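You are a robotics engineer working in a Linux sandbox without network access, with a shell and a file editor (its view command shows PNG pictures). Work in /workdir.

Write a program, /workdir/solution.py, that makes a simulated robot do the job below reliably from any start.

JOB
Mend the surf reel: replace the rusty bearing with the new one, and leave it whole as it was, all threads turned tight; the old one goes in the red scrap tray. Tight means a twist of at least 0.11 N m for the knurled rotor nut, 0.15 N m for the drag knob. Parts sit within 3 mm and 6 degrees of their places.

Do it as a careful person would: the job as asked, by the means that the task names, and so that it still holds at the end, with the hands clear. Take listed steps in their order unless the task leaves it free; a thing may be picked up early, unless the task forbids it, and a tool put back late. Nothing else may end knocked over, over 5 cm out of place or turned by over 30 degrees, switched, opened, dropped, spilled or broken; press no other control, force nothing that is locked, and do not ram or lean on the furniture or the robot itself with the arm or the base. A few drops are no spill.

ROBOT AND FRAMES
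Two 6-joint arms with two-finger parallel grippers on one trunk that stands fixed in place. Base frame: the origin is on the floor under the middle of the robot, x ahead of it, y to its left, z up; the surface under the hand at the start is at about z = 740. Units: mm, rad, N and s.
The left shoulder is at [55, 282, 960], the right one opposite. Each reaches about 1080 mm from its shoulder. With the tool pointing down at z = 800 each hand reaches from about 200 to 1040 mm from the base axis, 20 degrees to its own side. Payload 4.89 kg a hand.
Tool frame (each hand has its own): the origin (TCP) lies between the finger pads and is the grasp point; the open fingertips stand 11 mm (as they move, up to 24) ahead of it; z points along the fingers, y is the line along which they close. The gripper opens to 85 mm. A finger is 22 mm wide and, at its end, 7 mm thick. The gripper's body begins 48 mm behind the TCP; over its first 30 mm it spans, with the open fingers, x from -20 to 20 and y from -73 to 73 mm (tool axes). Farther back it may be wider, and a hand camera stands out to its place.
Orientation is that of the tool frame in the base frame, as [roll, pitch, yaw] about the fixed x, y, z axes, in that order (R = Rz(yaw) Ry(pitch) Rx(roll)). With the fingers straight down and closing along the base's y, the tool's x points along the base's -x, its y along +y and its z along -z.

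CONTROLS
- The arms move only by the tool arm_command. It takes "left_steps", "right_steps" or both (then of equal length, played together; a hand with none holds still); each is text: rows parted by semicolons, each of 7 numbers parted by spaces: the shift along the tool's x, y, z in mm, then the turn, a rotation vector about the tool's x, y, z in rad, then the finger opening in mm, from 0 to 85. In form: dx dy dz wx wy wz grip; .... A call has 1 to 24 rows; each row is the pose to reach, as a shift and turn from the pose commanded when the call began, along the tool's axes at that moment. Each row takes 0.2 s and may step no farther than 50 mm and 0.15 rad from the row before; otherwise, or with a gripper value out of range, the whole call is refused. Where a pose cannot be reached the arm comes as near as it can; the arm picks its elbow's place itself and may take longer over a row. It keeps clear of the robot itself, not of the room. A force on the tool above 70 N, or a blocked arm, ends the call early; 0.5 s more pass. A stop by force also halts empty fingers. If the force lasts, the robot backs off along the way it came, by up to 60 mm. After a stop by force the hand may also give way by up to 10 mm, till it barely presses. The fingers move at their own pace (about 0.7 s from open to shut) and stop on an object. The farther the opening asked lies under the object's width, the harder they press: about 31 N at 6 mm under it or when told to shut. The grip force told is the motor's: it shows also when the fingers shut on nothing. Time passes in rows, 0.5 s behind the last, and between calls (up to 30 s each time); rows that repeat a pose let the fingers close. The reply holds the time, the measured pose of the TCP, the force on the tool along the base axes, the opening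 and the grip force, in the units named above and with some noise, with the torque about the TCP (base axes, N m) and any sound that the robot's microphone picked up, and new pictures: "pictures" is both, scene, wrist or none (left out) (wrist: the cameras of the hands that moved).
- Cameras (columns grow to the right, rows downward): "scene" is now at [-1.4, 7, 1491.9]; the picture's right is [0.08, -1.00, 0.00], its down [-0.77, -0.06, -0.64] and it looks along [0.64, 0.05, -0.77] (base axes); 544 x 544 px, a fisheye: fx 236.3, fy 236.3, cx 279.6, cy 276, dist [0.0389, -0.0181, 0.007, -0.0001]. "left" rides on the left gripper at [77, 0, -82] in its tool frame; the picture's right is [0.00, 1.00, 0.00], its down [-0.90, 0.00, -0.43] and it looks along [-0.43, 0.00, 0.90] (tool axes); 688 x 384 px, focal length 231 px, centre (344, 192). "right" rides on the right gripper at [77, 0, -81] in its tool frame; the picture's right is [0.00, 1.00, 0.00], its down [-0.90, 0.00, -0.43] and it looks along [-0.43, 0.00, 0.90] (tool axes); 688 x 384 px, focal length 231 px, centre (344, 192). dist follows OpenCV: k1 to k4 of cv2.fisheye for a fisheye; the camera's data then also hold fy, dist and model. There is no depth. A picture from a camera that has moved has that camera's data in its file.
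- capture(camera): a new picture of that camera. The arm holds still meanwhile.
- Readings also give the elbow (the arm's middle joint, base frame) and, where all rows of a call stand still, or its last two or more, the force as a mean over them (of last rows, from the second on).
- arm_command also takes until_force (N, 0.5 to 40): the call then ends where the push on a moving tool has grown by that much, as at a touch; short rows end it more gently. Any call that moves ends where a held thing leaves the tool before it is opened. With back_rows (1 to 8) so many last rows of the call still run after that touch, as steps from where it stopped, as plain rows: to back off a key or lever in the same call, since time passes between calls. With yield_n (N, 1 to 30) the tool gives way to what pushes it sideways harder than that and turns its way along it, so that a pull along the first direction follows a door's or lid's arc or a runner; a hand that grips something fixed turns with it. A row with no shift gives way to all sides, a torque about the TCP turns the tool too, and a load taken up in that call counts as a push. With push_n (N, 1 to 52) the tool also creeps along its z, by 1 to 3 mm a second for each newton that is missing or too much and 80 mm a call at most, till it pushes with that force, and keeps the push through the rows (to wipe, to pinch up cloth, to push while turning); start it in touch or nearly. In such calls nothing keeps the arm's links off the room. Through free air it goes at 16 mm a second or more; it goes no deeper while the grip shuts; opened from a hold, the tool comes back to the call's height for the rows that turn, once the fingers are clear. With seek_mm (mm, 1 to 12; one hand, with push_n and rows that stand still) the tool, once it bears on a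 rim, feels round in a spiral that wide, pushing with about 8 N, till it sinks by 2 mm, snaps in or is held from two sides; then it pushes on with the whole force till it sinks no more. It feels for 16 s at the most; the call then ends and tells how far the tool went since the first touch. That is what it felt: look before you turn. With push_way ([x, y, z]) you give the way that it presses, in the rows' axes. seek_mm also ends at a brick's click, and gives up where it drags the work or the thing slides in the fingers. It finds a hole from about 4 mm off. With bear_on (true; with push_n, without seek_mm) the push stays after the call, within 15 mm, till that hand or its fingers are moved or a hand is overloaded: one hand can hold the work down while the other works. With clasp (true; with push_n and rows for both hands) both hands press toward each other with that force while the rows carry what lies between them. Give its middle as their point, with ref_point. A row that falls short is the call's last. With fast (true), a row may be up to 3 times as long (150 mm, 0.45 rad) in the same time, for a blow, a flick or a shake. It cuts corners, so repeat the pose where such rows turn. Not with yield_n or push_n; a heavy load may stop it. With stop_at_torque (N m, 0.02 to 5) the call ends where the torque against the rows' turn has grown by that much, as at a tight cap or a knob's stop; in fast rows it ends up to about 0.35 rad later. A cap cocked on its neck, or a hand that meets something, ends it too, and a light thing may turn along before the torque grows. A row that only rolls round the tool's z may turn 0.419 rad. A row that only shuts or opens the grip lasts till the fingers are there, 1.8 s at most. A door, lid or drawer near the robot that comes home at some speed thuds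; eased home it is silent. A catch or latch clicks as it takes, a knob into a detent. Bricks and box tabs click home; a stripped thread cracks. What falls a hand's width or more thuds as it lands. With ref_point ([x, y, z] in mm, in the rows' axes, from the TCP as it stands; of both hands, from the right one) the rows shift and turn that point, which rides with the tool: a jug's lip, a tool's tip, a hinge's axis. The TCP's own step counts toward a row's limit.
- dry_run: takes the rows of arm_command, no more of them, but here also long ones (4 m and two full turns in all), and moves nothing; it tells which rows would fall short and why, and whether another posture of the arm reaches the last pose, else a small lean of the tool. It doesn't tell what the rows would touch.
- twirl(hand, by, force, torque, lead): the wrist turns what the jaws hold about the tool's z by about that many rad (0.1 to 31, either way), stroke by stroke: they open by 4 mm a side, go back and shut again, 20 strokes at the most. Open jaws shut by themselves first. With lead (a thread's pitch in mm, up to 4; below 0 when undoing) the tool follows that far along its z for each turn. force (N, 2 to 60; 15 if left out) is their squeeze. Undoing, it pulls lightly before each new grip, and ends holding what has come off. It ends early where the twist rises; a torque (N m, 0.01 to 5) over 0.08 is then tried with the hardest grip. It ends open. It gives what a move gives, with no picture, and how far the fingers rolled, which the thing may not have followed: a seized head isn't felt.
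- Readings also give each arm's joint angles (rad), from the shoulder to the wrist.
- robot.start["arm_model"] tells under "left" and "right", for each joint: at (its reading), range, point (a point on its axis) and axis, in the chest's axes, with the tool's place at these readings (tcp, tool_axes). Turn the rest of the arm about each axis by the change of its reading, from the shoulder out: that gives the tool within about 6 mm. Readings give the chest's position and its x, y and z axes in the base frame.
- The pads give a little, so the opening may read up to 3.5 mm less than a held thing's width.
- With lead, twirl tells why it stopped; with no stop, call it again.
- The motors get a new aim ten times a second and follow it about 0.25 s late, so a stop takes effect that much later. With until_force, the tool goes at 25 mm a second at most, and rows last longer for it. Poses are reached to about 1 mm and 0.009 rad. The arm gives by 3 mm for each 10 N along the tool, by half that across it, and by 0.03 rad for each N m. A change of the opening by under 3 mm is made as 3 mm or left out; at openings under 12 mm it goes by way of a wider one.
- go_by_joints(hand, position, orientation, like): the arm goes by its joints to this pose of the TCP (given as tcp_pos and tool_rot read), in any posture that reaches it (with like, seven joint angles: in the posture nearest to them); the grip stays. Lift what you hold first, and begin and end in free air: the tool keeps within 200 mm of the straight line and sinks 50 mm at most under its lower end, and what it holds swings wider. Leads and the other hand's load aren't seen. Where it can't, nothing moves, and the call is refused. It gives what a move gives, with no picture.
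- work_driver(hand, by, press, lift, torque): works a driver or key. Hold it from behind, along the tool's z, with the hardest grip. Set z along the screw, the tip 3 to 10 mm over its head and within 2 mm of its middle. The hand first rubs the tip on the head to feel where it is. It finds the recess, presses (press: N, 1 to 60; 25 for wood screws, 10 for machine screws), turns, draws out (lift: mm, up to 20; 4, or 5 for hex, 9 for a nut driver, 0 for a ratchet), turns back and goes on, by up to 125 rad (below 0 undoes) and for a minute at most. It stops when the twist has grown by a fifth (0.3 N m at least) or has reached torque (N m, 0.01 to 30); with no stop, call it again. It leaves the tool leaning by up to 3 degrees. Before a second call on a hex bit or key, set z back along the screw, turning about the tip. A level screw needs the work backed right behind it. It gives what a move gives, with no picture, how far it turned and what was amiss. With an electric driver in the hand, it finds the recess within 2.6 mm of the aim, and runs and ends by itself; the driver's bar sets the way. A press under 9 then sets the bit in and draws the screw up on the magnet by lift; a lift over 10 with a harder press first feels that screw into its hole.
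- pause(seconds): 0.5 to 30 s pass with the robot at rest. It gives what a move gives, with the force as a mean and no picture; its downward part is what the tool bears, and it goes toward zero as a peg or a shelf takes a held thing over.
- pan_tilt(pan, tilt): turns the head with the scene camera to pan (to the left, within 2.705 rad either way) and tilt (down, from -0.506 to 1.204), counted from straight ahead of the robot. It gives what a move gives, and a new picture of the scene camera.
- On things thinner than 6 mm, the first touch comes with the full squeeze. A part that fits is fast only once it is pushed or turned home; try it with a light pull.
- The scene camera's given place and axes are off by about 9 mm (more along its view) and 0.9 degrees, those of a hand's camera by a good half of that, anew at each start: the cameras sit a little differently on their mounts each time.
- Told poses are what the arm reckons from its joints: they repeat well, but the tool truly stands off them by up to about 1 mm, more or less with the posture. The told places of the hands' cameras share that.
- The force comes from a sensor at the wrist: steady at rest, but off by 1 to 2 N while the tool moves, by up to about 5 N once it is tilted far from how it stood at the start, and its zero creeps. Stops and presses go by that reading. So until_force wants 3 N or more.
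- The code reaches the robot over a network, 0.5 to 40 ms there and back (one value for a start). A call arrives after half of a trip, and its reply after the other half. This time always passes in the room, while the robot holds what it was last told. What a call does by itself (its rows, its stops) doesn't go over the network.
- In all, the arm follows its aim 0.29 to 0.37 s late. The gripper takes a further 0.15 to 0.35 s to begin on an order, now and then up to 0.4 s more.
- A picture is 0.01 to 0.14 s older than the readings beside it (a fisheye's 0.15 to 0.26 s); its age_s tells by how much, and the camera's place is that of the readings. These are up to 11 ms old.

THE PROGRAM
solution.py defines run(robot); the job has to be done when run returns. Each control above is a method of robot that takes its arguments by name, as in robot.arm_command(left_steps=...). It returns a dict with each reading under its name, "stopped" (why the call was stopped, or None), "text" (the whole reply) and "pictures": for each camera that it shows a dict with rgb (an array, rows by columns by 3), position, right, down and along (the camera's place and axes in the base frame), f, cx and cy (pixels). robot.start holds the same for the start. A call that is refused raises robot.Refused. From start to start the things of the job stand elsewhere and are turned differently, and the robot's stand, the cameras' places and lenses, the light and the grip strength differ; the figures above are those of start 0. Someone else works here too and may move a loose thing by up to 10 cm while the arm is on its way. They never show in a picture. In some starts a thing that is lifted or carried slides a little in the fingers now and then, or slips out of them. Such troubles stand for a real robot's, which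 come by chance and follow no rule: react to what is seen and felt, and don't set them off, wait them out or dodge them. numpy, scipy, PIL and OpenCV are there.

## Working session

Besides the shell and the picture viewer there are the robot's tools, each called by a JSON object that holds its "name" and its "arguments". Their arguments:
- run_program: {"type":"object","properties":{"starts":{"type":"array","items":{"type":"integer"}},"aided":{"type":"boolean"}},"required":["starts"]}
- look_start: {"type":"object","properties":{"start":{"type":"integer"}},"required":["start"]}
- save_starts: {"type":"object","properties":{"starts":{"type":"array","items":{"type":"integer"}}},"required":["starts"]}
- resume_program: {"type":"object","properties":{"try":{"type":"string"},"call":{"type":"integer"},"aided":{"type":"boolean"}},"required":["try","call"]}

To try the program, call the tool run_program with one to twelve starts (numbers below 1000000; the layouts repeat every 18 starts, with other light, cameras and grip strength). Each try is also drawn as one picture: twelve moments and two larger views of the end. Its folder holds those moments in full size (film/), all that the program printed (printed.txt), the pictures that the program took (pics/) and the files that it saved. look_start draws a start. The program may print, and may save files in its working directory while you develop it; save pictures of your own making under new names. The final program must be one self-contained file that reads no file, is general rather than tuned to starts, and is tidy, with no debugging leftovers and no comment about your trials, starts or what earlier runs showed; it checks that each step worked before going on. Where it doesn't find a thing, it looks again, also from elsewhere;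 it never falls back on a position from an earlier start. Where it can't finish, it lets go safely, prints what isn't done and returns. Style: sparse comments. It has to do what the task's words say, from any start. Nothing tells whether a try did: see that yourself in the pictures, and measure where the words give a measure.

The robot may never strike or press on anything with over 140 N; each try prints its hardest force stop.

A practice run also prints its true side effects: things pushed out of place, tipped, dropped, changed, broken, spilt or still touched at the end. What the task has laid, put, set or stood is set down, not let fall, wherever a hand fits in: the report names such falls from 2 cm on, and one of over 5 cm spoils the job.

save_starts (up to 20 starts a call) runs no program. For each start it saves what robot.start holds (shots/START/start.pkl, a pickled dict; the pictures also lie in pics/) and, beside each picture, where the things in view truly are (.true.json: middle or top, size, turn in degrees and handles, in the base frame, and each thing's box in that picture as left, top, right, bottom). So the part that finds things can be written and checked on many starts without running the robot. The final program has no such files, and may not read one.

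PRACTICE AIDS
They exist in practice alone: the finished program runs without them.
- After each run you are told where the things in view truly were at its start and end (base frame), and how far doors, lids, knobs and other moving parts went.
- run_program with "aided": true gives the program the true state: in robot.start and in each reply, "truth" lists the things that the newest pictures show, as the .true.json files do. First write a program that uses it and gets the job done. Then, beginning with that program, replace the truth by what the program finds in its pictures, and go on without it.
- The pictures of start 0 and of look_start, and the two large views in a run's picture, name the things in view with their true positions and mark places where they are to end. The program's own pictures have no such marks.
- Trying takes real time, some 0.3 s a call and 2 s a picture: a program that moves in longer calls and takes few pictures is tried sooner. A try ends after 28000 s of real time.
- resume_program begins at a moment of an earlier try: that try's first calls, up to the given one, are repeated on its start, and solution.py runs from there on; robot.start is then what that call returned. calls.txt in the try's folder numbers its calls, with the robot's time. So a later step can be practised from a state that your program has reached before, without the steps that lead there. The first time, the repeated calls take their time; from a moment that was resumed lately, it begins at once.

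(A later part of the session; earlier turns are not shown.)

```bash
cd /workdir && sed -n 420,850p dev/main.py
```

```text
    def agreement(self, pose):
        """By how much the stain is denser within the outline than round it, and the share of it that is in sight."""
        within = self.paint(pose) > 0
        inside, outside = (self.stain[self.seen & where].sum() / max(1, (self.seen & where).sum())
                           for where in (within, ~within))
        return inside - outside, (self.seen & within).sum() / max(1, within.sum())


def fit_pose(thing, patches, xy, floor):
    """The thing's best pose on the floor near xy, how well it matches, and the share of it that is in sight."""
    def score(q):
        pose = thing.resting(q, floor)
        return np.mean([patch.explained(pose) for patch in patches]) * (prior if q[3] else 1)

    def steps(q):
        loose = bool(q[3]) and thing.marked
        return np.array([3, 3, 0.2 * (bool(q[3]) or thing.marked), 0.05 * loose, 0.15 * loose])

    prior, starts = 0.94 if len(patches) == 1 else 0.995, []
    for lie in ((0, 0), *thing.falls):
        tries = [np.r_[xy, yaw, lie] for yaw in np.arange(12 if lie[0] or thing.marked else 1) * np.pi / 6]
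        rough = sorted((climb(score, q, steps(q) * [1, 1, 0, 0, 0], 1) for q in tries), key=lambda r: -r[0])
        starts += [rough[0][1], rough[0][1] + [0, 0, np.pi, 0, 0], *(q for _, q in rough[1:len(patches)])]
    best, q = max((climb(score, q, steps(q), 5) for q in starts), key=lambda r: r[0])
    pose = thing.resting(q, floor)
    contrast, share = np.mean([patch.agreement(pose) for patch in patches], axis=0)
    return pose, best * contrast, share


# ---------------------------------------------------------------- what stands where

class Bench:
    def __init__(self):
        self.poses, self.fixed = {}, []
        self.plain = self.bounds = None

    def chart(self, views):
        """Finds the table's colour and edges and the leaflet that leans behind the reel."""
        xy = grid([50, 0], [450, 650], 4)
        tints = [view.sample(xy, 0) for view in views]
        self.plain = np.median(tints[0][(np.linalg.norm(xy, axis=2) < 170) & (xy[..., 0] < 60)], axis=0)
        plain = np.any([self.is_plain(tint) for tint in tints], axis=0).astype('u1')
        top = xy[largest_blob(cv2.morphologyEx(plain, cv2.MORPH_OPEN, np.ones((9, 9), 'u1')))]
        self.bounds = low, high = np.percentile(top, [0.3, 99.7], axis=0)
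        self.fixed = [*REEL_BODY, block((high[0], high[0] + 10), (low[1], high[1]), (0, 400))]
        paper = np.any([(tint - self.plain > [0.0, 0.2, -0.1]).all(2) for tint in tints], axis=0)
        paper = xy[largest_blob(paper & self.on_table(xy, 20) & (xy[..., 0] > 60))]
        if len(paper) > 300:
            front = paper[:, 0].min() - 3
            foot = paper[paper[:, 0] < front + 45, 1]
            sides = foot.min() - 5, foot.max() + 5
            self.fixed.append(Solid(np.array([[front + x, y, z] for y in sides
                                              for x, z in ((0, 0), (165, 0), (120, 290), (165, 290))])))
        for part in (*STACK, OLD):
            self.put_on_shaft(part, part.seat)

    def is_plain(self, tint):
        return (np.abs(tint - self.plain) < [0.7, 0.14, 0.07]).all(-1)

    def on_table(self, xy, margin=0.0):
        return ((xy > self.bounds[0] + margin) & (xy < self.bounds[1] - margin)).all(-1)

    def put_on_shaft(self, part, foot):
        self.poses[part] = turned(), np.array([0.0, 0.0, foot])

    def on_shaft(self, part):
        return part in self.poses and not self.poses[part][1][:2].any()

    def in_tray(self, xy):
        if TRAY not in self.poses:
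            return False
        turn, place = self.poses[TRAY]
        return (np.abs((xy - place[:2]) @ turn[:2, :2]) < [52, 42]).all(-1)

    def floor(self, xy):
        return TRAY_FLOOR if self.in_tray(xy) else 0.0

    def skins(self, *without):
        return [solid.skin for solid in self.fixed] + [
            solid.skin @ turn.T + place for thing, (turn, place) in self.poses.items() if thing not in without
            for solid in thing.solids]

    def cloud(self, *without):
        points = np.concatenate([np.zeros((0, 3)), *self.skins(*without)])
        return points[points[:, 2] > TRAY_FLOOR + 0.5]

    def hidden(self, view, thing, aside):
        """The pixels that show something other than that thing or the table, which may be widened by aside."""
        rows, columns = view.tint.shape[:2]
        xy = view.on_plane(np.stack(np.meshgrid(np.arange(columns), np.arange(rows)), -1), 0)
        mask = (~self.on_table(xy, np.array([0, -aside]))).astype('u1')
        tray = [self.poses[TRAY]] if TRAY in self.poses and thing is not TRAY else []
        walls = [solid.skin @ turn.T + place for turn, place in tray for solid in TRAY.solids[thing is not SPACER:]]
        for points in (*self.skins(thing, TRAY), *walls, *view.hand):
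            points = points[(points - view.place) @ view.axes[:, 2] > 10]
            if len(points):
                fill(mask, view.project(points), 1)
        return cv2.dilate(mask, np.ones((5, 5), 'u1')) > 0

    def stain(self, view, thing, hidden):
        """The pixels that have the thing's colours, judged against the table round them."""
        tint = cv2.GaussianBlur(view.tint, (0, 0), 0.6)
        tint -= self.plain + smooth(tint - self.plain, self.is_plain(tint) & ~hidden, 16)
        detail = tint[..., :1] - smooth(tint[..., :1], ~hidden, 2.4)
        looks = np.dstack([tint, np.sqrt(smooth(detail ** 2, ~hidden, 1.5))])
        return np.any([((looks > low) & (looks < high)).all(2) for low, high in thing.shades], axis=0) & ~hidden

    def spot(self, views, thing, least=0.16, aside=0.0):
        """Notes the thing's pose if these pictures show it on the table, and tells whether they do."""
        hidden = [self.hidden(view, thing, aside) for view in views]
        stains = [self.stain(view, thing, mask) for view, mask in zip(views, hidden)]
        fits = []
        for xy in blobs(views[0], thing, stains[0])[:4]:
            patches = [Patch(view, thing, xy, *masks) for view, *masks in zip(views, hidden, stains)]
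            if patches := [patch for patch in patches if patch.seen.mean() > 0.15]:
                fits.append(fit_pose(thing, patches, xy, 0 if thing is TRAY else self.floor(xy)))
        self.fits = fits
        fits = [(match * share, pose) for pose, match, share in fits if match * share > least and share > 0.5]
        if fits:
            self.poses[thing] = max(fits, key=lambda fit: fit[0])[1]
        return bool(fits)

    def spot_on_reel(self, views, part):
        """The middle of the space on top of the reel that has the part's colours in all the pictures, or None."""
        deck = KNOB.seat if part is KNOB else ROTOR.seat + ROTOR.height
        xy = grid([0, 0], [55, 55], 2).reshape(-1, 2)
        points = np.array([np.c_[xy, np.full(len(xy), z)] for z in np.arange(deck + 1, 205, 2)])
        stains = [self.stain(view, part, np.zeros(view.tint.shape[:2], bool)).astype('f4') for view in views]
        points = points[np.all([view.pick(stain, points) > 0.5 for view, stain in zip(views, stains)], axis=0)]
        if len(points) * 8 < 0.5 * part.radius ** 2 * part.height:
            return None
        return np.median(points, axis=0)

    def review(self, view):
        for thing in list(self.poses):
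            if not self.on_shaft(thing):
                self.spot([view], thing, least=0.35)

    def free_places(self, part, barred):
        """Where to lay a part down, the best first: near, apart from the others and not toward the table's edge."""
        places = grid([-15, -30], [165, 330], 15).reshape(-1, 2)
        places = places[self.on_table(places, 55 + part.radius)]
        cloud = self.cloud(part)
        room = cKDTree(cloud[:, :2]).query(places)[0] - part.radius
        cost = np.linalg.norm(places - [45, -125], axis=1) + 8 * np.maximum(0, 48 - room) + 1000 * (room < 20)
        cost += 3 * np.maximum(0, -places[:, 0] - 0.2 * np.abs(places[:, 1]))
        for other, (_, place) in self.poses.items():
            if other is not part and not self.on_shaft(other):
                along = np.clip(places @ place[:2] / ((places ** 2).sum(1) + 1), 0, 1)
                passes = np.linalg.norm(places * along[:, None] - place[:2], axis=1)
                cost += 3 * np.maximum(0, other.radius + part.radius - passes)
        for xy in barred:
            cost += 1000 * (np.linalg.norm(places - xy, axis=1) < 70)
        return places[np.argsort(cost)[:40:4]]


# ---------------------------------------------------------------- the arm

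class Arm:
    """Keeps track of the pose last commanded, since rows count from there."""

    def __init__(self, robot, side):
        self.robot, self.side = robot, side
        self.origin = np.array([0.0, 0.0, TABLE])
        self.grip = OPEN
        self.load = self.grasp = self.held_width = self.doubt = None
        self.read(robot.start)
        self.sync()

    def read(self, reply):
        reading = {name[len(self.side) + 1:]: value for name, value in reply.items() if name.startswith(self.side)}
        self.place = np.array(reading['tcp_pos']) - self.origin
        self.axes = Rot.from_euler('xyz', reading['tool_rot']).as_matrix()
        self.push = reading.get('mean force', reading['ft_force'])[2]
        self.twist = reading['torque'][2]
        self.width = reading['gripper_width']
        self.wrist = reading['joint angles'][6]

    def sync(self):
        yaw, pitch, _ = Rot.from_matrix(self.axes @ facing()).as_euler('ZYX')
        self.pose, self.aim = np.r_[self.place, wrap(yaw + self.wrist) - self.wrist, -pitch], self.axes

    def shift_origin(self, by):
        self.origin, self.place = self.origin + by, self.place - by
        self.pose[:3] -= by

    def steps(self, rows):
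        return {self.side + '_steps': '; '.join(' '.join(f'{value:.5f}' for value in row) for row in rows)}

    def rows(self, poses):
        rows, last = [], np.zeros(3)
        for pose in poses:
            turn = Rot.from_matrix(self.aim.T @ facing(*pose[3:])).as_rotvec()
            if np.linalg.norm(turn - last) > np.pi:
                turn *= 1 - 2 * np.pi / np.linalg.norm(turn)
            rows.append([*(pose[:3] - self.pose[:3]) @ self.aim, *turn, self.grip])
            last = turn
        return rows

    def reaches(self, corners):
        poses = [pose for a, b in zip([self.pose, *corners], corners) for pose in line(a, b, 1000, 0.5)]
        return 'every row is in reach' in self.robot.dry_run(**self.steps(self.rows(poses)))['text']

    def command(self, rows, pose, aim, **options):
        """Plays rows that end at this pose, and tells why they were stopped, if they were."""
        reply = self.robot.arm_command(**self.steps(rows), **options)
        self.read(reply)
        self.pose, self.aim = np.array(pose, float), aim
        stop = reply['stopped'] or ''
        if TOUCHED in stop:
            self.pose[2] = self.place[2]
        elif stop:
            self.sync()
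        elif 'push_n' in options:
            self.pose[2] = self.place[2] - 0.3 * self.push
        if self.load and (LOST in stop or self.width < self.held_width - 4):
            self.load = None
            raise Trouble('it slipped out of the fingers')
        return stop

    def play(self, poses, **options):
        for k in range(0, len(poses), 22):
            some = poses[k:k + 22]
            if stop := self.command(self.rows(some), some[-1], facing(*some[-1][3:]), **options):
                return stop
        return ''

    def spin(self, steps, **options):
        """Plays steps of (depth along the tool, roll about it)."""
        depth, roll = steps[-1]
        return self.command([[0, 0, d, 0, 0, r, self.grip] for d, r in steps],
                            self.pose + [*self.aim[:, 2] * depth, -roll, 0], self.aim @ turned(roll), **options)

    def roll_to(self, wrist):
        steps = ramp(wrist - self.wrist)
        if self.spin(steps + steps[-1:] * 2):
            raise Trouble('the wrist was stopped')

    def go(self, goal, step=35):
        """A straight move through free air."""
        goal = np.array(goal, float)
        for attempt in range(3):
            stop = self.play(line(self.pose, goal, step) + [goal])
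            if stop and LOST not in stop:
                break
            if np.linalg.norm(self.place - goal[:3]) < (3 if attempt else 1.5):
                self.pose[:3] += 0.5 * (self.place - self.pose[:3])
                self.aim = self.aim @ Rot.from_rotvec(
                    0.3 * Rot.from_matrix(self.aim.T @ self.axes).as_rotvec()).as_matrix()
                return
            self.sync()
        raise Trouble('the hand did not get through')

    def creep_to(self, goal, force=4):
        """Moves slowly, the more so at the end, and tells whether it touched something."""
        way = goal - self.pose
        near = goal - way * 12 / max(12, np.linalg.norm(way[:3]))
        stop = self.play(line(self.pose, near, 4.5) + line(near, goal, 2) + [goal], until_force=force)
        if stop and np.linalg.norm(way[:2]) > 3:
            self.sync()
        return bool(stop) or abs(self.place[2] - goal[2]) > 2.5

    def creep(self, z, force=4):
        return self.creep_to(at_height(self.pose, z), force)

        self.grip = opening
        self.spin([(0, 0)] * 2)

    def seize(self, part, pose, width, doubts=(EXACT,)):
        for doubt in doubts:
            self.set_grip(max(0.0, width - doubt - 7.5))
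            if abs(self.width - width) <= doubt and self.width >= self.grip + 3:
                break
        else:
            raise Trouble('the fingers did not close on it')
        self.load, self.held_width, self.doubt = part, self.width, doubt
        self.grasp = self.aim.T @ pose[0], (pose[1] - self.pose[:3]) @ self.aim

    def release(self, opening):
        self.load = None
        self.set_grip(min(OPEN, opening))

    def let_go(self):
        if self.load or self.width > self.grip + 2:
            self.release(self.width + 12)

    def carried(self, pose):
        axes = facing(*pose[3:])
        return axes @ self.grasp[0], pose[:3] + axes @ self.grasp[1]

    def load_corners(self):
        return self.load.corners @ self.grasp[0].T + self.grasp[1] if self.load else np.zeros((0, 3))

    def boxes(self, opening):
        corners = self.load_corners()
        return np.array([*hand_boxes(opening), *([[corners.min(0), corners.max(0)]] if self.load else [])])

    def lowest(self, pose):
        corners = np.concatenate([self.load_corners(), *map(box_corners, hand_boxes(self.width if self.load else 12))])
        return pose[2] + (corners @ facing(*pose[3:])[2]).min()

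    def clearance(self, poses, opening, cloud):
        low, high = self.boxes(opening).transpose(1, 0, 2)[:, :, None]
        least = ANY
        for pose in poses:
            points = (cloud - pose[:3]) @ facing(*pose[3:])
            hand = np.sqrt((np.maximum(np.maximum(low - points, points - high), 0) ** 2).sum(2).min())
            least = min(least, hand, cdist(wrist_joints(pose), cloud).min() - 85)
        return least

    def shoot(self):
        shot = dict(self.robot.capture(camera=self.side)['pictures'][self.side])
        pieces = [*map(box_corners, hand_boxes(min(self.width, OPEN))[:-3]), self.load_corners()]
        return {**shot, 'hand': [corners @ self.axes.T + self.place + self.origin for corners in pieces]}


# ---------------------------------------------------------------- grasps

def hand_at(point, yaw, lean, width, floor, side=0.0, depth=0.0):
    """The pose with the point between the fingertips, or as near to it as the floor lets them."""
    axes = facing(yaw, lean)
    tips = point - axes @ [side, 0, -depth]
    tips[2] = max(tips[2], floor + 1.2 + 11 * abs(np.sin(lean)))
    return np.r_[tips - axes[:, 2] * tip(width), yaw, lean]


def upright_grasp(part, foot, yaw, lean):
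    return hand_at(foot + [0, 0, part.bite], yaw, lean, part.width, foot[2], 5 * np.sign(lean))


def fallen_grasp(part, pose, yaw, lean):
    axes, middle = facing(yaw, lean), part.middle(pose)
    points = (np.concatenate([solid.skin for solid in part.solids]) @ pose[0].T + pose[1] - middle) @ axes
    span = points[(np.abs(points[:, 0]) < 11) & (points[:, 2] < 6), 1]
    point, width = middle + axes[:, 1] * (span.max() + span.min()) / 2, np.ptp(span)
    return hand_at(point, wrap(yaw), lean, width, part.heights(pose).min(), 0, 5), width


def grasps(part, pose, yaws):
    """Ways to take a loose part, the best first, as hand pose and width between the fingers."""
    turn, foot = pose
    if turn[2, 2] > 0.95:
        if part is ROTOR:
            yaws = wrap(heading(turn[:, 0]) + np.array([0, np.pi]))
        holds = list(product((0, SLANT, -SLANT, -2 * SLANT, *LEANS), yaws))
        found = [(upright_grasp(part, foot, yaw, lean), part.width) for lean, yaw in holds]
        if part is ROTOR:
            # Where the open hand has no room, it is moved by one of its arms.
            found = found[:6] + [(hand_at(foot + turn @ [0, side, part.bite], yaw, lean, 5, 0), 5)
                                 for lean, yaw in holds[:6] for side in (36.5, -36.5)]
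        return found
    if turn[2, 2] < -0.98:
        ways = yaws
    else:
        ways = (heading(turn[:, 2]) + np.array([0, np.pi]))[:1 + part.twin]
    # Leaning the other way then stands the part up. The holds that follow only serve to move it.
    holds = (np.pi, 0.4), (np.pi, 0.2), (0, -0.8), (np.pi, 0), (0, -0.5), (0, 0), (np.pi, -0.5), (0, 0.4)
    found = [fallen_grasp(part, pose, way + turn, lean) for turn, lean in holds for way in ways]
    for turn in (4, -4, 3, -3, 5, -5, 1, -1, 7, -7, 2, -2, 6, -6) if len(ways) < 3 else ():
        found += [fallen_grasp(part, pose, ways[0] + turn * np.pi / 8, lean) for lean in (0, -0.4, 0.4, *LEANS)]
    return [(hand, width) for hand, width in found if width < OPEN - 5]


# ---------------------------------------------------------------- the job

class Job:
    def __init__(self, robot):
        self.robot, self.arm, self.bench = robot, Arm(robot, 'right'), Bench()
        self.failures = Trouble, robot.Refused
        self.mount = np.zeros(6)
        self.barred, self.fallen, self.perched = [], set(), None

    def persist(self, step, part):
        for attempt in range(7):
            try:
                if attempt:
                    self.recover(part)
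                return step(part)
            except self.failures as trouble:
                print(f'{part.name}: {trouble}')
        raise Trouble(f'gave up on the {part.name}')

    def recover(self, part):
        """Frees the hand after a mishap and looks what has become of things."""
        arm, bench = self.arm, self.bench
        self.fallen.add(part)
        if not arm.load or np.linalg.norm(arm.pose[:2]) < 35 and CLEAR < arm.carried(arm.pose)[1][2] < SHAFT - 16:
            arm.let_go()
        self.rise()
        if arm.load:
            bench.review(self.view())
            return self.park()
        if part not in bench.poses or self.on_reel(part):
            self.search_reel(part)
        if not self.on_reel(part) and self.travel(np.array([-20, 0, 330, 0, 0.0]), OPEN):
            bench.review(self.view())

    def on_reel(self, part):
        return part is self.perched or self.bench.on_shaft(part)

    # Moving

    def above(self, pose):
        """The pose, drawn back till the hand and its load are over whatever may be there."""
        lowest, way, level = self.arm.lowest(pose), facing(*pose[3:])[:, 2], CLEAR
        gap = 4 + (self.arm.load.sag if self.arm.load else 8)
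        tops = [thing.heights(at).max() for thing, at in self.bench.poses.items() if self.on_reel(thing)]
        if np.linalg.norm(pose[:2]) < 60 and lowest > CLEAR - 15:
            way, level = np.array([0, 0, 1]), gap + max([SHAFT, *tops])
        elif self.arm.load and abs(pose[4]) < 0.1:
            # A load is kept low, over just what could have been pushed under it.
            level = gap + max([12, *(thing.heights(at).max() for thing, at in self.bench.poses.items()
                                     if not self.on_reel(thing) and np.linalg.norm(at[1][:2] - pose[:2]) < 170)])
        return pose + [*way / way[2] * max(0, level - lowest), 0, 0]

    def rise(self):
        self.arm.go(self.above(self.arm.pose), step=12)

    def route(self, pose, opening):
        """The corners of a clear way up, across and down to above the pose, all in reach, or None."""
        def clear(a, b):
            upright = np.abs((b - a) * [1, 1, 0, 100, 100]).max() < 10
            return upright or all(arm.clearance(line(a, b, 15, 0.2), width, cloud) > 10 for width in widths)

        arm, cloud, goal = self.arm, self.bench.cloud(), self.above(pose)
        widths = [arm.width] if opening is None else [arm.width, opening]
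        start, half = arm.pose, (arm.pose + goal) / 2
        ways = [[start, goal], [start, half], [half, goal]]
        if arm.load and np.abs(goal - start)[3:].max() > 0.2:
            ways += [[start, np.r_[goal[:3], start[3:]], goal], [start, np.r_[start[:3], goal[3:]], goal]]
```

```bash
cd /workdir && sed -n 850,1300p dev/main.py
```

```text
            ways += [[start, np.r_[goal[:3], start[3:]], goal], [start, np.r_[start[:3], goal[3:]], goal]]
        for z in np.arange(max(start[2], goal[2]), OVERVIEW + 60, 20):
            for way in list(ways):
                corners = [*(at_height(corner, z) for corner in way), goal]
                if all(map(clear, [start, *corners], corners)):
                    if arm.reaches([*corners, pose]):
                        return corners
                    ways = [other for other in ways if other is not way]
        return None

    def travel(self, pose, opening=None):
        arm, corners = self.arm, self.route(pose, opening)
        for corner in corners or ():
            if corner is corners[-1] and opening not in (None, arm.grip):
                arm.set_grip(opening)
            if np.abs((corner - arm.pose) * [1, 1, 1, 100, 100]).max() > 0.5:
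                arm.go(corner)
        return bool(corners)

    def approach(self, options, cloud):
        """Goes to above the first pose that has room and is in reach; returns its option (pose, opening, ...) or None."""
        cramped = []
        for option in options:
            pose, opening = option[:2]
            entry = self.above(pose)
            way = line(entry, pose, 12) + [entry + [0, 0, up, 0, 0] for up in range(0, 100, 12)]
            room = self.arm.clearance(way, opening or min(OPEN, self.arm.width + 13), cloud)
            if room <= 7:
                cramped.append((room, option))
            elif self.travel(pose, opening):
                return option
        for room, option in sorted(cramped, key=lambda entry: -entry[0]):
            if room > 1 and self.travel(*option[:2]):
                return option
        return None

    def over_shaft(self, opening=None, yaw=0.0):
        if not self.travel(np.array([0, 0, SHAFT, yaw, 0.0]), opening):
            raise Trouble('the hand cannot get over the shaft')

    # Finding

    def view(self):
        return View(self.arm.shoot(), self.arm.origin, self.mount)

    def survey(self):
        Arm(self.robot, 'left').go([400, 450, 460, 0, 0])
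        for xy in np.array([[600, -100], [600, 100], [600, -300], [500, -100], [700, -200]]):
            with suppress(*self.failures):
                views = self.find_reel(xy - self.arm.origin[:2])
                break
        else:
            raise Trouble('the reel was not found')
        self.bench.chart(views)
        for thing in (TRAY, NEW):
            if not any(self.bench.spot([view], thing, least=0.3) for view in views):
                self.locate(thing)

    def find_reel(self, xy):
        """Puts the origin under the shaft, starting with a look from over xy; returns the wide views."""
        arm = self.arm
        arm.go([*xy, OVERVIEW, 0, 0])
        shots = [arm.shoot()]
        axis, score = spool_centre(View(shots[0], arm.origin, self.mount), xy, [200, 300])
        if score < 0.3:
            raise Trouble('the reel is not in sight')
        arm.shift_origin([*axis, 0])
        for pose in np.array(LOOKOUTS[:2] + CLOSE_UPS):
            if arm.reaches([pose]):
                arm.go(pose)
                shots.append(arm.shoot())
        self.centre_on_spool(shots)
        top = KNOB.seat + KNOB.height + tip(0)
        arm.go([0, 0, top + 20, 0, 0])
        arm.set_grip(0.0)
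        touched, z = arm.creep(top - 8), arm.place[2]
        arm.go([0, 0, top + 20, 0, 0])
        if not touched:
            raise Trouble('the drag knob is not where the pictures put it')
        arm.shift_origin([0, 0, z - top])
        return self.centre_on_spool(shots)[:3]

    def centre_on_spool(self, shots):
        axis, self.mount = calibrate([View(shot, self.arm.origin, self.mount) for shot in shots])
        self.arm.shift_origin([*axis, 0])
        return [View(shot, self.arm.origin, self.mount) for shot in shots]

    def close_ups(self, thing, middle, count):
        """Pictures of a spot from near by, each from another side; fewer if there is no room for the hand."""
        def sight(pose):
            return pose[:3] + facing(*pose[3:]) @ CAMERA - middle

        def cost(pose):
            ray = sight(pose)
            along = np.clip(over @ ray / (ray @ ray), 0, 1)
            blocked = max(0, 22 - np.linalg.norm(over - along[:, None] * ray, axis=1).min())
            alike = sum(max(0, ray @ other / np.linalg.norm(ray) / np.linalg.norm(other) - 0.7) for other in rays)
            return round(blocked / 5 + 15 * alike)

        cloud, views, rays = self.bench.cloud(thing), [], []
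        over = cloud[cloud[:, 2] > middle[2] + thing.height / 2 + 3] - middle
        poses = [np.r_[middle - facing(yaw, lean)[:, 2] * (away + thing.top / 2), yaw, lean]
                 for away, lean in ((100, 0), (150, 0), (120, 0.45), (170, 0.45), (220, 0)) for yaw in YAWS]
        while len(views) < count and (found := self.approach([(pose, OPEN) for pose in sorted(poses, key=cost)], cloud)):
            views.append(self.view())
            rays.append(sight(found[0]))
        return views

    def look_at(self, thing):
        """Measures a loose thing from close by, following it if it has moved, and tells whether it is there."""
        bench = self.bench
        for _ in range(4):
            middle, wary = thing.middle(bench.poses[thing]), thing in self.fallen
            views = self.close_ups(thing, middle, 3 if wary else 1)
            if not views or not bench.spot(views, thing, aside=0 if bench.on_table(middle[:2], 40) else 350):
                return False
            if not wary and bench.poses[thing][0][2, 2] < 0.95:
                self.fallen.add(thing)
            elif np.linalg.norm(thing.middle(bench.poses[thing]) - middle) < 15:
                return True
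        return False

    def locate(self, thing):
        bench = self.bench
        if self.on_reel(thing) or thing in bench.poses and self.look_at(thing):
            return
        for aside, pose in product((0, 350), np.array(LOOKOUTS)):
            bench.poses.pop(thing, None)
            if self.travel(pose, OPEN):
                view = self.view()
                bench.review(view)
                if bench.spot([view], thing, aside=aside) and self.look_at(thing):
                    return
        bench.poses.pop(thing, None)
        raise Trouble(f'the {thing.name} is nowhere in sight')

    def search_reel(self, part):
        """Looks whether the part lies askew on top of the reel, and else feels for it on the shaft."""
        bench, middle, missed, self.perched = self.bench, None, self.perched is part, None
        bench.put_on_shaft(part, SHAFT)
        if part in (KNOB, SPOOL) and not missed:
            views = self.close_ups(part, np.array([0, 0, part.seat + part.height]), 3)
            middle = bench.spot_on_reel(views, part) if len(views) == 3 else None
        if middle is not None:
            foot = middle - [0, 0, part.height / 2]
            if np.linalg.norm(foot[:2]) > max(5, 0.3 * part.radius) or not part.torque and foot[2] > part.seat + 8:
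                self.perched, bench.poses[part] = part, (turned(), foot)
                return
        self.feel(part)

    def feel(self, part):
        """Finds with the fingertips how high the part sits on the shaft, and tells whether it is seated."""
        arm, bench, reach = self.arm, self.bench, part.height + tip(part.feeler)
        self.over_shaft(part.feeler)
        found = arm.creep(part.seat + reach - 5)
        foot = arm.place[2] - reach
        del bench.poses[part]
        if found and foot > part.seat - 1.1:
            bench.put_on_shaft(part, foot)
        self.rise()
        return bench.on_shaft(part) and foot < part.seat + 1.6

    # Handling on the table

    def pick(self, part):
        arm, bench, pose = self.arm, self.bench, self.bench.poses[part]
        yaws, doubt = YAWS, EXACT if pose[0][2, 2] > 0.95 else ROUGH
        if part is self.perched:
            yaws, doubt = sorted(YAWS, key=lambda yaw: abs(np.sin(yaw - heading(pose[1])))), VAGUE
        options = [(hand, min(OPEN, width + spare), width)
                   for spare in (13, 8) for hand, width in grasps(part, pose, yaws)]
        cloud = bench.cloud(part)
        found = self.approach(options, cloud[cloud[:, 2] > part.heights(pose).min() + 4.5])
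        if not found or arm.creep_to(found[0], force=7) and arm.place[2] > found[0][2] + doubt - 1.5:
            raise Trouble('the fingers did not get round it')
        arm.seize(part, pose, found[2], (doubt, VAGUE) if part in self.fallen else (doubt,))
        self.perched = None
        del bench.poses[part]
        self.rise()

    def bring(self, places):
        """Carries the load to above the first of these places that will do; returns the pose that stands it there."""
        arm, part = self.arm, self.arm.load
        ups = [arm.grasp[0][:, 2] * sign for sign in (1, -1)[:1 + part.twin]]
        lean = min((np.arctan2(-up[0], -up[2]) for up in ups), key=lambda lean: abs(lean - np.mean(LEANS)))
        lean = np.clip(lean, *LEANS) if abs(ups[0][1]) < 0.7 else 0
        hands = [np.array([0, 0, 0, yaw, lean]) for yaw in YAWS]
        if part is ROTOR:
            hands.sort(key=lambda hand: abs(heading(arm.carried(hand)[0][:, 0])))
        # What cannot be stood up at once is laid with its top toward the robot, where the hand has room.
        if abs(arm.carried(hands[0])[0][2, 2]) < 0.6:
            hands.sort(key=lambda hand: round(arm.carried(hand)[0][0, 2], 1))
        shifts = [np.r_[part.middle(arm.carried(hand))[:2], arm.lowest(hand), 0, 0] for hand in hands]
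        found = self.approach([(hand - shift + [*xy, self.bench.floor(xy), 0, 0], None)
                               for xy in places for hand, shift in zip(hands, shifts)], self.bench.cloud())
        if not found:
            raise Trouble('there is no room to set it down')
        return found[0]

    def set_down(self, pose):
        arm, bench, part = self.arm, self.bench, self.arm.load
        xy, yaw = part.middle(arm.carried(pose))[:2], heading(arm.carried(pose)[0][:, 0])
        way = facing(*pose[3:])[:, 2]
        arm.creep_to(pose - [*way / way[2] * (arm.doubt + 3), 0, 0])
        early = arm.place[2] - pose[2]
        if early > arm.doubt + 1.5:
            # If it lands as early elsewhere, it merely hangs lower in the fingers.
            self.barred.append(xy)
            arm.doubt = early + 1
            raise Trouble('it landed early')
        arm.let_go()
        bench.poses[part] = part.resting(np.r_[xy, yaw, 0, 0], bench.floor(xy))
        self.rise()

    def park(self):
        self.set_down(self.bring(self.bench.free_places(self.arm.load, self.barred)))

    def fetch(self, part):
        """Takes a loose part up, setting it down in between till it is held square."""
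        for _ in range(5):
            self.pick(part)
            turn, foot = self.arm.grasp
            square = np.diag(facing() @ turn) > 0.99
            if self.arm.doubt == EXACT and abs(foot[1]) < 2 and square[2] and (square[0] or part is not ROTOR):
                return
            self.park()
            self.locate(part)
        raise Trouble('it does not stand upright')

    # Handling on the shaft

    def grip_on_shaft(self, part, lean=0.0):
        arm, pose = self.arm, self.bench.poses[part]
        hand = upright_grasp(part, pose[1], 0.0, lean)
        if not self.travel(hand, part.spread) or arm.creep(hand[2], force=7):
            raise Trouble('the fingers did not get round it')
        arm.seize(part, pose, part.width)

    def regrip(self, part, wrist, foot):
        """Lets go, turns the wrist and grips again; returns the push and twist that were read in between."""
        arm = self.arm
        arm.release(part.spread)
        arm.play([np.array([0, 0, foot + part.hold, arm.pose[3], 0])])
        arm.roll_to(wrist)
        idle = arm.push, arm.twist
        arm.seize(part, (turned(), np.array([0, 0, foot])), part.width)
        return idle

    def unscrew(self, part):
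        arm, foot = self.arm, self.bench.poses[part][1][2]
        for _ in range(14):
            # The last strokes are short, so that the hand comes away facing as it will set the part down.
            turn = STROKE * (2 if foot < part.seat + THREAD - 1 else 1)
            idle, _ = self.regrip(part, STROKE, foot)
            if arm.spin([(-1.2, 0), *ramp(-turn, -1.2), *[(-3, -turn)] * 3]):
                raise Trouble('it would not turn')
            if arm.push - idle > -2.5 and not arm.creep(arm.pose[2] + 8, force=6):
                return
            foot = min(foot + turn / 2 / np.pi, part.seat + THREAD)
        raise Trouble('it did not come loose')

    def screw(self, part, foot):
        arm = self.arm
        left = (foot - part.seat) * 2 * np.pi
        for _ in range(16):
            step, before = 0.41 if left > 12 else 0.14, arm.wrist
            stop = arm.spin(ramp(min(STROKE - arm.wrist, 23 * step), 1.0, step), stop_at_torque=0.08)
            left -= arm.wrist - before
            seated = stop and left < 8
            _, idle = self.regrip(part, -0.5 if seated else -STROKE, part.seat + max(0, left / 2 / np.pi - 0.3))
            if seated and self.tighten(part, idle):
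                return
        raise Trouble('it did not get tight')

    def tighten(self, part, idle):
        twists = []
        for _ in range(14):
            self.arm.spin([(0, 0.08)] * 2)
            twists.append(self.arm.twist - idle)
            if len(twists) >= 4 and np.mean(twists[-2:]) >= part.torque:
                return True
        return False

    def wring_off(self, part):
        """Works a tight bearing up off its seat, twisting it to and fro."""
        swing = 0.135 * np.array([1, 2, 3, 4, 3, 2, 1, 0, -1, -2, -3, -4, -3, -2, -1, 0])
        for foot in np.arange(self.bench.poses[part][1][2], COLLAR + 8, len(swing) / 3):
            poses = [upright_grasp(part, np.array([0, 0, foot + k / 3]), yaw, SLANT) for k, yaw in enumerate(swing, 1)]
            if self.arm.play(poses):
                raise Trouble('it would not come off')

    def pull(self, part):
        self.grip_on_shaft(part, SLANT if part is OLD else 0.0)
        if part is OLD:
            self.wring_off(part)
        elif part.torque:
            self.unscrew(part)
        del self.bench.poses[part]
        self.rise()

    def slide_on(self, part):
        """Lowers the held part over the shaft, feeling for the way at each ledge; returns where its foot rests."""
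        def foot():
            return arm.place[2] - part.hold

        arm = self.arm
        rest = PINION - 8 if part is NEW else part.seat + THREAD * bool(part.torque)
        for _ in range(6):
            arm.creep(rest + part.hold - 4)
            if foot() < rest + 1.5:
                return rest
            if part is not NEW or foot() > COLLAR - 4:
                if SETTLED in arm.spin([(0, 0)] * 2, push_n=10, seek_mm=3) and foot() < rest + 3.5:
                    return rest
            if part is NEW and foot() < COLLAR - 1:
                arm.spin([(0, 0.3 * k) for k in (*range(1, 4), *range(4, -4, -1), *range(-4, 1))], push_n=14)
                if foot() < PINION - 4:
                    return foot()
        raise Trouble('it did not go onto the shaft')

    def press_home(self, part, foot):
        arm, reach = self.arm, part.height + tip(part.feeler)
        self.over_shaft(part.feeler)
        arm.creep(foot + reach - 8)
        for force in (45, 52):
            if arm.place[2] > part.seat + reach + 1:
                arm.spin([(0, 0)] * 14, push_n=force)
        self.rise()

    # The steps

    def take_off(self, part):
        self.locate(part)
        if self.on_reel(part):
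            (self.pick if part is self.perched else self.pull)(part)
            self.park()

    def scrap(self, part):
        arm, bench = self.arm, self.bench
        self.locate(TRAY)
        self.locate(part)
        if bench.on_shaft(part):
            self.pull(part)
        else:
            self.pick(part)
        for _ in range(3):
            turn, place = bench.poses[TRAY]
            pose = self.bring([place[:2] + turn[:2, 0] * along for along in (0, 22, -22)])
            if not bench.spot([self.view()], TRAY):
                raise Trouble('the tray is gone')
            if np.linalg.norm(bench.poses[TRAY][1] - place) < 15:
                bench.poses[TRAY] = turn, place
                break
        self.set_down(pose)
        self.locate(part)
        if not bench.in_tray(part.middle(bench.poses[part])[:2]):
            raise Trouble('it is not in the tray')

    def put_on(self, part):
        arm, bench = self.arm, self.bench
        self.locate(part)
        foot = bench.poses[part][1][2]
        if not bench.on_shaft(part):
            self.fetch(part)
            own = heading(arm.carried(np.zeros(5))[0][:, 0])
            self.over_shaft(yaw=wrap(2 * (KNOB_START - own)) / 2 if part is KNOB else 0.0)
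            foot = SHAFT
        elif part is not NEW or foot > PINION - 4:
            self.grip_on_shaft(part)
        if arm.load:
            if foot > part.seat + THREAD - 0.5 or not part.torque:
                foot = self.slide_on(part)
            if part.torque:
                self.screw(part, foot)
            arm.release(part.spread)
            bench.put_on_shaft(part, foot)
            self.rise()
        if part is NEW:
            self.press_home(part, foot)
        if not self.feel(part):
            raise Trouble('it is not seated')

    def withdraw(self):
        arm = self.arm
        for _ in range(3):
            with suppress(*self.failures):
                if arm.load:
                    self.recover(arm.load)
                arm.let_go()
                return arm.go(at_height(arm.pose, max(arm.pose[2], 300)), step=20)


def run(robot):
    job = Job(robot)
    plan = [*((job.take_off, part) for part in STACK), (job.scrap, OLD),
            *((job.put_on, part) for part in (NEW, *reversed(STACK)))]
    try:
        job.survey()
        while plan:
            job.persist(*plan[0])
            del plan[0]
        print('The reel is mended.')
    except job.failures as trouble:
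        print(f'Stopped, {trouble}. Not done:',
              ', '.join(f'{step.__name__.replace("_", " ")} the {part.name}' for step, part in plan))
    job.withdraw()
```

```bash
cd /workdir && cat dev/tail.py dev/replay.py dev/build.sh dev/ed.py dev/drops.py dev/t_room.py dev/show.sh dev/brief.py; ls runs | tail -30
```

```text
# ======================= development wrapper
import pickle as _pk, traceback as _tb, builtins as _bi
np.set_printoptions(suppress=True, precision=2, linewidth=220)
_log = open('log.txt', 'w')
_TRUTH = {}
_NAMES = {KNOB: 'drag knob', SPOOL: 'reel spool', SPACER: 'spool spacer', RATCHET: 'click ratchet', NUT: 'knurled rotor nut', ROTOR: 'rotor', OLD: 'rusty bearing', NEW: 'new bearing', TRAY: 'scrap tray'}
_S = dict(depth=0, calls=0, job=None, shots=0, spots=[])
def L(*a):
    _bi.print('  ' * _S['depth'], *a, sep=' ', file=_log, flush=True)
def print(*a):
    L('!!!', *a); _bi.print(*a)
def _short(s):
    s = s or ''
    for k, v in ((TOUCHED, 'TOUCH'), ('torque grew', 'TORQ'), ('sank and bears', 'SANK'), (LOST, 'LOST')):
        if k in s: return v
    return s[:160]
def _true(part):
    t = _TRUTH.get(_NAMES.get(part)); o = _S['job'].arm.origin
    if not t: return ''
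    return 'TRUE %s yaw %s tilt %s foot %s' % (np.array((t.get('centre') or t.get('top'))[:2]) - o[:2], t.get('yaw'), t.get('tilt'), np.array(t.get('foot_top_z', [0, 0])) - 740)
class _Robot:
    def __init__(self, robot):
        self.r, self.start, self.Refused = robot, robot.start, robot.Refused
    def __getattr__(self, name):
        def call(**kw):
            try:
                r = getattr(self.r, name)(**kw)
            except self.Refused as e:
                L('REFUSED', name, kw, e); raise
            _S['calls'] += 1
            _TRUTH.update({t['name']: t for t in r.get('truth', [])})
            if name == 'capture': _S['shots'] += 1
            if name == 'dry_run' and 'every row is in reach' not in r['text']: L('dry', r['text'][:150].replace('\n', ' '))
            if name == 'arm_command' and 'right_steps' in kw:
                o = _S['job'].arm.origin; rows = kw['right_steps'].split(';')
                L('#%d t%.0f n%d g%.0f' % (_S['calls'], r['t'], len(rows), float(rows[-1].split()[-1])), {k: v for k, v in kw.items() if k != 'right_steps'} or '', np.array(r['right_tcp_pos']) - o, 'j%.2f' % r['right_joint angles'][6], 'F', r.get('right_mean force', r['right_ft_force']), 'T%.2f' % r['right_torque'][2], 'w', r['right_gripper_width'], _short(r['stopped']), r.get('heard') or '')
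            return r
        return call
def _trace(cls, name, truth=False):
    f = getattr(cls, name)
    def g(self, *a, **k):
        L('>', name, *[x.name for x in a if isinstance(x, Thing)]); _S['depth'] += 1
        try:
            r = f(self, *a, **k)
            if r is not None and name != 'centre_on_spool': L('=', r)
            if truth and a: (t := _true(a[0])) and L(t)
            return r
        finally:
            _S['depth'] -= 1
    g.__name__ = name
    setattr(cls, name, g)
for _n in 'recover search_reel look_at feel pick unscrew screw wring_off slide_on press_home take_off scrap put_on'.split(): _trace(Job, _n, True)
for _n in 'bring set_down withdraw survey'.split(): _trace(Job, _n)
_spot = Bench.spot
def _keep(self, views, thing, k):
    job = _S['job']
    _S['spots'].append(([v.index for v in views], thing.name, job.arm.origin.copy(), job.mount.copy(), {t.name: p for t, p in self.poses.items()}, [v.hand for v in views], k, _TRUTH.get(_NAMES[thing])))
    _pk.dump((_S['spots'], [s.corners for s in self.fixed], self.plain, self.bounds), open('spots.pkl', 'wb'))
def _spot2(self, views, thing, **k):
    _keep(self, views, thing, k)
    r = _spot(self, views, thing, **k)
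    L('spot', len(_S['spots']) - 1, 'pic', [v.index for v in views], thing.name, r, *['(%s yaw %.0f tilt %.0f m%.2f s%.2f)' % (thing.middle(p)[:2], np.degrees(heading(p[0][:, 0 if p[0][2, 2] > .95 else 2])), np.degrees(np.arccos(np.clip(p[0][2, 2], -1, 1))), m, sh) for p, m, sh in self.fits if m > 0.05], _true(thing))
    return r
_onreel = Bench.spot_on_reel
def _onreel2(self, views, thing):
    _keep(self, views, thing, 'reel')
    r = _onreel(self, views, thing)
    L('spot', len(_S['spots']) - 1, 'reel pic', [v.index for v in views], thing.name, r, _true(thing))
    return r
Bench.spot_on_reel = _onreel2
Bench.spot = _spot2
_shoot = Arm.shoot
def _shoot2(self):
    s = _shoot(self); s['index'] = _S['shots']; return s
Arm.shoot = _shoot2
_vinit = View.__init__
def _vinit2(self, shot, *a):
    _vinit(self, shot, *a); self.index = shot['index']
View.__init__ = _vinit2
_jinit = Job.__init__
def _jinit2(self, robot):
    _jinit(self, robot); _S['job'] = self
Job.__init__ = _jinit2
_centre = Job.centre_on_spool
def _centre2(self, shots):
    r = _centre(self, shots); L('origin', self.arm.origin, 'mount', self.mount * [1, 1, 1, 57, 57, 57], _true(KNOB)); return r
Job.centre_on_spool = _centre2
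_run = run
def run(robot):
    try:
        _run(_Robot(robot))
    except Exception:
        L(_tb.format_exc()); _bi.print(_tb.format_exc()[-600:])
import sys,pickle,json,glob,numpy as np,cv2,time
sys.path.insert(0,'/workdir/dev')
from main import *
from PIL import Image
np.set_printoptions(suppress=True,precision=2,linewidth=200)
TH={t.name:t for t in (*STACK,OLD,NEW,TRAY)}
_c={}
def load(run):
    if run not in _c: _c[run]=pickle.load(open(f'/workdir/runs/{run}/spots.pkl','rb'))
    return _c[run]
def picfile(run,i):
    fs=[f for f in sorted(glob.glob(f'/workdir/runs/{run}/pics/*.png'),key=lambda f:int(f.split('/')[-1].split('_')[0])) if not f.split('/')[-1].startswith('000_')]
    return fs[i-1] if i<=len(fs) else None
def setup(run,k):
    spots,fixed,plain,bounds=load(run)
    idx,name,origin,mount,poses,hands,kw,truth=spots[k]
    b=Bench(); b.fixed=[Solid(c) for c in fixed]; b.plain=plain; b.bounds=bounds
    b.poses={TH[n]:p for n,p in poses.items()}
    views=[]
    for i,h in zip(np.atleast_1d(idx),hands):
        f=picfile(run,i); j=json.load(open(f[:-4]+'.json'))
        shot={**j,'rgb':np.array(Image.open(f).convert('RGB')),'hand':[c+origin for c in h]}
        v=View(shot,origin,mount); v.rgb=shot['rgb']; views.append(v)
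    return b,views,TH[name],kw,truth,origin
def crop(v,p,half=35,size=260):
    px=v.project(np.array(p,float)); d=np.linalg.norm(p-v.place); h=half*v.f/d
    z=size/(2*h); M=np.array([[z,0,size/2-z*px[0]],[0,z,size/2-z*px[1]]])
    return cv2.warpAffine(v.rgb,M,(size,size),flags=cv2.INTER_CUBIC),lambda P:v.project(P)@M[:,:2].T+M[:,2]
def outline(img,pr,thing,pose,col):
    m=np.zeros(img.shape[:2],'u1')
    for s in thing.solids: fill(m,pr(s.corners@pose[0].T+pose[1]),1)
    cs,_=cv2.findContours(m,cv2.RETR_LIST,cv2.CHAIN_APPROX_NONE); cv2.drawContours(img,cs,-1,col,1)
#!/bin/sh
cd /workdir && cat dev/main.py dev/tail.py $1 > solution.py && python -m pyflakes dev/main.py 2>/dev/null; python -c "import ast;ast.parse(open('/workdir/solution.py').read())"
P='/workdir/dev/main.py'
s=open(P).read()
def rep(a,b):
    global s
    assert s.count(a)==1,(s.count(a),a)
    s=s.replace(a,b)
def between(a,b,new):
    global s
    i=s.index(a); j=s.index(b,i)
    s=s[:i]+new+s[j:]
def save(): open(P,'w').write(s)

# ======================= drop practice
_D = dict(part=None, at=None, left=0, n=0, way=0.0)
_plain = _Robot.__getattr__
def _getattr(self, name):
    call = _plain(self, name)
    if name != 'arm_command': return call
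    def command(**kw):
        arm = _S['job'].arm
        if 'right_steps' not in kw or arm.load is None or arm.load is not _D['part'] or not _D['left'] or 'push_n' in kw: return call(**kw)
        rows = np.array([[float(v) for v in r.split()] for r in kw['right_steps'].split(';')])
        at = arm.pose[:3] + rows[:, :3] @ arm.aim.T
        foot = at[:, 2] + arm.lowest(arm.pose) - arm.pose[2]
        r = np.linalg.norm(at[:, :2], axis=1)
        free = np.where(r < 8, foot > _D['clear'], foot > 25)
        steps = np.linalg.norm(np.diff(np.r_[[arm.pose[:3]], at], axis=0), axis=1)
        way = _D['way'] + np.cumsum(free * (steps * np.where(r < 45, 2.0, 1.0) + 3))
        if way[-1] < _D['at']:
            _D['way'] = way[-1]; return call(**kw)
        k = int(np.argmax(way >= _D['at']))
        rows = np.r_[rows, rows[-1:], rows[-1:]][:k + 2]
        rows[k:, 6] = min(85, arm.width + 9)
        call(**{**arm.steps(rows[:24]), **{a: b for a, b in kw.items() if a != 'right_steps'}})
        call(**arm.steps([[0] * 6 + [min(85, arm.width + 9)]]))
        reply = call(**arm.steps([[0] * 6 + [arm.grip]] * 2))
        _D['left'] -= 1; _D['n'] += 1; _D['way'] = 0; _D['at'] = _D['rng'].uniform(0, 400) if _D['left'] else 0
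        self.pause(seconds=2)
        _TRUTH.pop(_NAMES[arm.load], None)
        self.capture(camera='scene'); self.capture(camera='right')
        L('!!! DROP %d call %d at %s foot %.0f ->' % (_D['n'], _S['calls'], at[k, :2].round(), foot[k]), _true(arm.load))
        return {**reply, 'stopped': LOST}
    return command
_Robot.__getattr__ = _getattr
def _drill(robot):
    job = Job(robot); job.survey()
    rng = _D['rng'] = np.random.default_rng(int(abs(robot.start['right_tcp_pos'][0] * 10 + robot.start['left_tcp_pos'][1] * 1000)) + 7)
    order = [*STACK, OLD]
    part = _CHOICE[rng.integers(len(_CHOICE))]
    _bi.print('DRILL', part.name)
    try:
        for other in order[:order.index(part)] if part is not NEW else STACK:
            job.persist(job.take_off, other)
        if part is NEW: job.persist(job.scrap, OLD)
        _D.update(part=part, clear={KNOB: 168, SPOOL: 143, ROTOR: 146}.get(part, 168))
        steps = [job.take_off, job.put_on] * 3 if part not in (OLD, NEW) else [job.scrap] if part is OLD else [job.put_on]
        for step in steps:
            _D.update(left=3 if part in (OLD, NEW) else 1 + (step == job.put_on), way=0, at=rng.uniform(0, 400))
            job.persist(step, part)
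        _bi.print('DRILL done, drops:', _D['n'])
    except job.failures as trouble:
        _bi.print('DRILL failed', trouble, 'after drops:', _D['n'])
    _D['left'] = 0
    job.withdraw()
_run = _drill
_CHOICE = KNOB, SPACER, RATCHET, NUT, NUT, ROTOR, ROTOR, NEW
def print(*a):
    L('!!!', *a)
import sys; sys.path.insert(0,'/workdir/dev')
from replay import *
import pickle
class R:
    Refused=Trouble
    start=pickle.load(open(sorted(glob.glob('/workdir/shots/*/start.pkl'))[0],'rb'))
def job_for(b):
    j=Job(R()); j.bench=b; j.arm.pose=np.array([0,0,330,0,0.]); j.arm.width=85
    j.arm.reaches=lambda c: abs(c[-1][3])<2.75
    def travel(pose,opening=None):
        return bool(j.route(pose,opening))
    j.travel=travel
    return j
def plan(j,part):
    b=j.bench; pose=b.poses[part]
    options=[(hand,min(OPEN,w+spare),w) for spare in (13,8) for hand,w in grasps(part,pose,YAWS)]
    cloud=b.cloud(part)
    return j.approach(options,cloud[cloud[:,2]>part.heights(pose).min()+4.5])
if __name__=='__main__':
  for run,k in (('035_start14',74),('035_start17',84),('034_start8',133)):
    b,views,th,kw,tr,o=setup(run,k); b.spot(views,th,**kw); t=time.time()
    print(run,th.name,plan(job_for(b),th),time.time()-t,{t.name:p[1].round().tolist() for t,p in b.poses.items() if not b.on_shaft(t)})
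#!/bin/sh
# show.sh run pattern lines : condensed log after the first line that matches
awk -v p="$2" -v n="${3:-30}" 'f==0 && $0 ~ p {f=1} f==1 && n>0 { if ($0 ~ /spot/ && $0 !~ ONLY) next; if ($0 ~ /dry/) {d++; next}; if (d) {print "   dry x" d; d=0}; gsub(/ +/," "); gsub(/.until_force.: /,"uf"); print substr($0,1,170); n--}' ONLY="${4:-.}" /workdir/runs/$1/log.txt
import sys,re
# brief.py run [maxlines] : events only; spots of the part last named
for run in sys.argv[1:]:
    print('==',run); part=''; last=None; out=[]
    for l in open(f'/workdir/runs/{run}/log.txt'):
        l=re.sub(r'\s+',' ',l).strip().replace('[ ','[').replace(' ]',']')
        l=re.sub(r'(\d)\.\d*(?=[ \]])',r'\1',l) if not l.startswith('spot') else re.sub(r'(?<![ms\d])(\d+)\.\d*',r'\1',l)
        m=re.match(r'> (?:take_off|put_on|scrap|recover|look_at) (.*)',l)
        if m: part=m[1]
        if l.startswith('!!!'): l=l[4:]
        elif l.startswith('spot') and re.search(r'\d, \d',l): l='  '+re.sub(r'^spot (\d+) (reel )?pic \[.*?\] '+part,r'\1 \2',l)
        else: continue
        if l[:40]!=last: out.append(l[:135])
        last=l[:40]
    print('\n'.join(out[:int(__import__('os').environ.get('N',40))]))
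035_start14
035_start15
035_start16
035_start17
035_start3
035_start5
035_start6
035_start9
036_start201
036_start202
036_start203
036_start204
036_start205
036_start206
036_start207
036_start208
036_start209
036_start210
036_start211
036_start212
037_start1
037_start10
037_start11
037_start12
037_start14
037_start2
037_start4
037_start5
037_start7
037_start8
```

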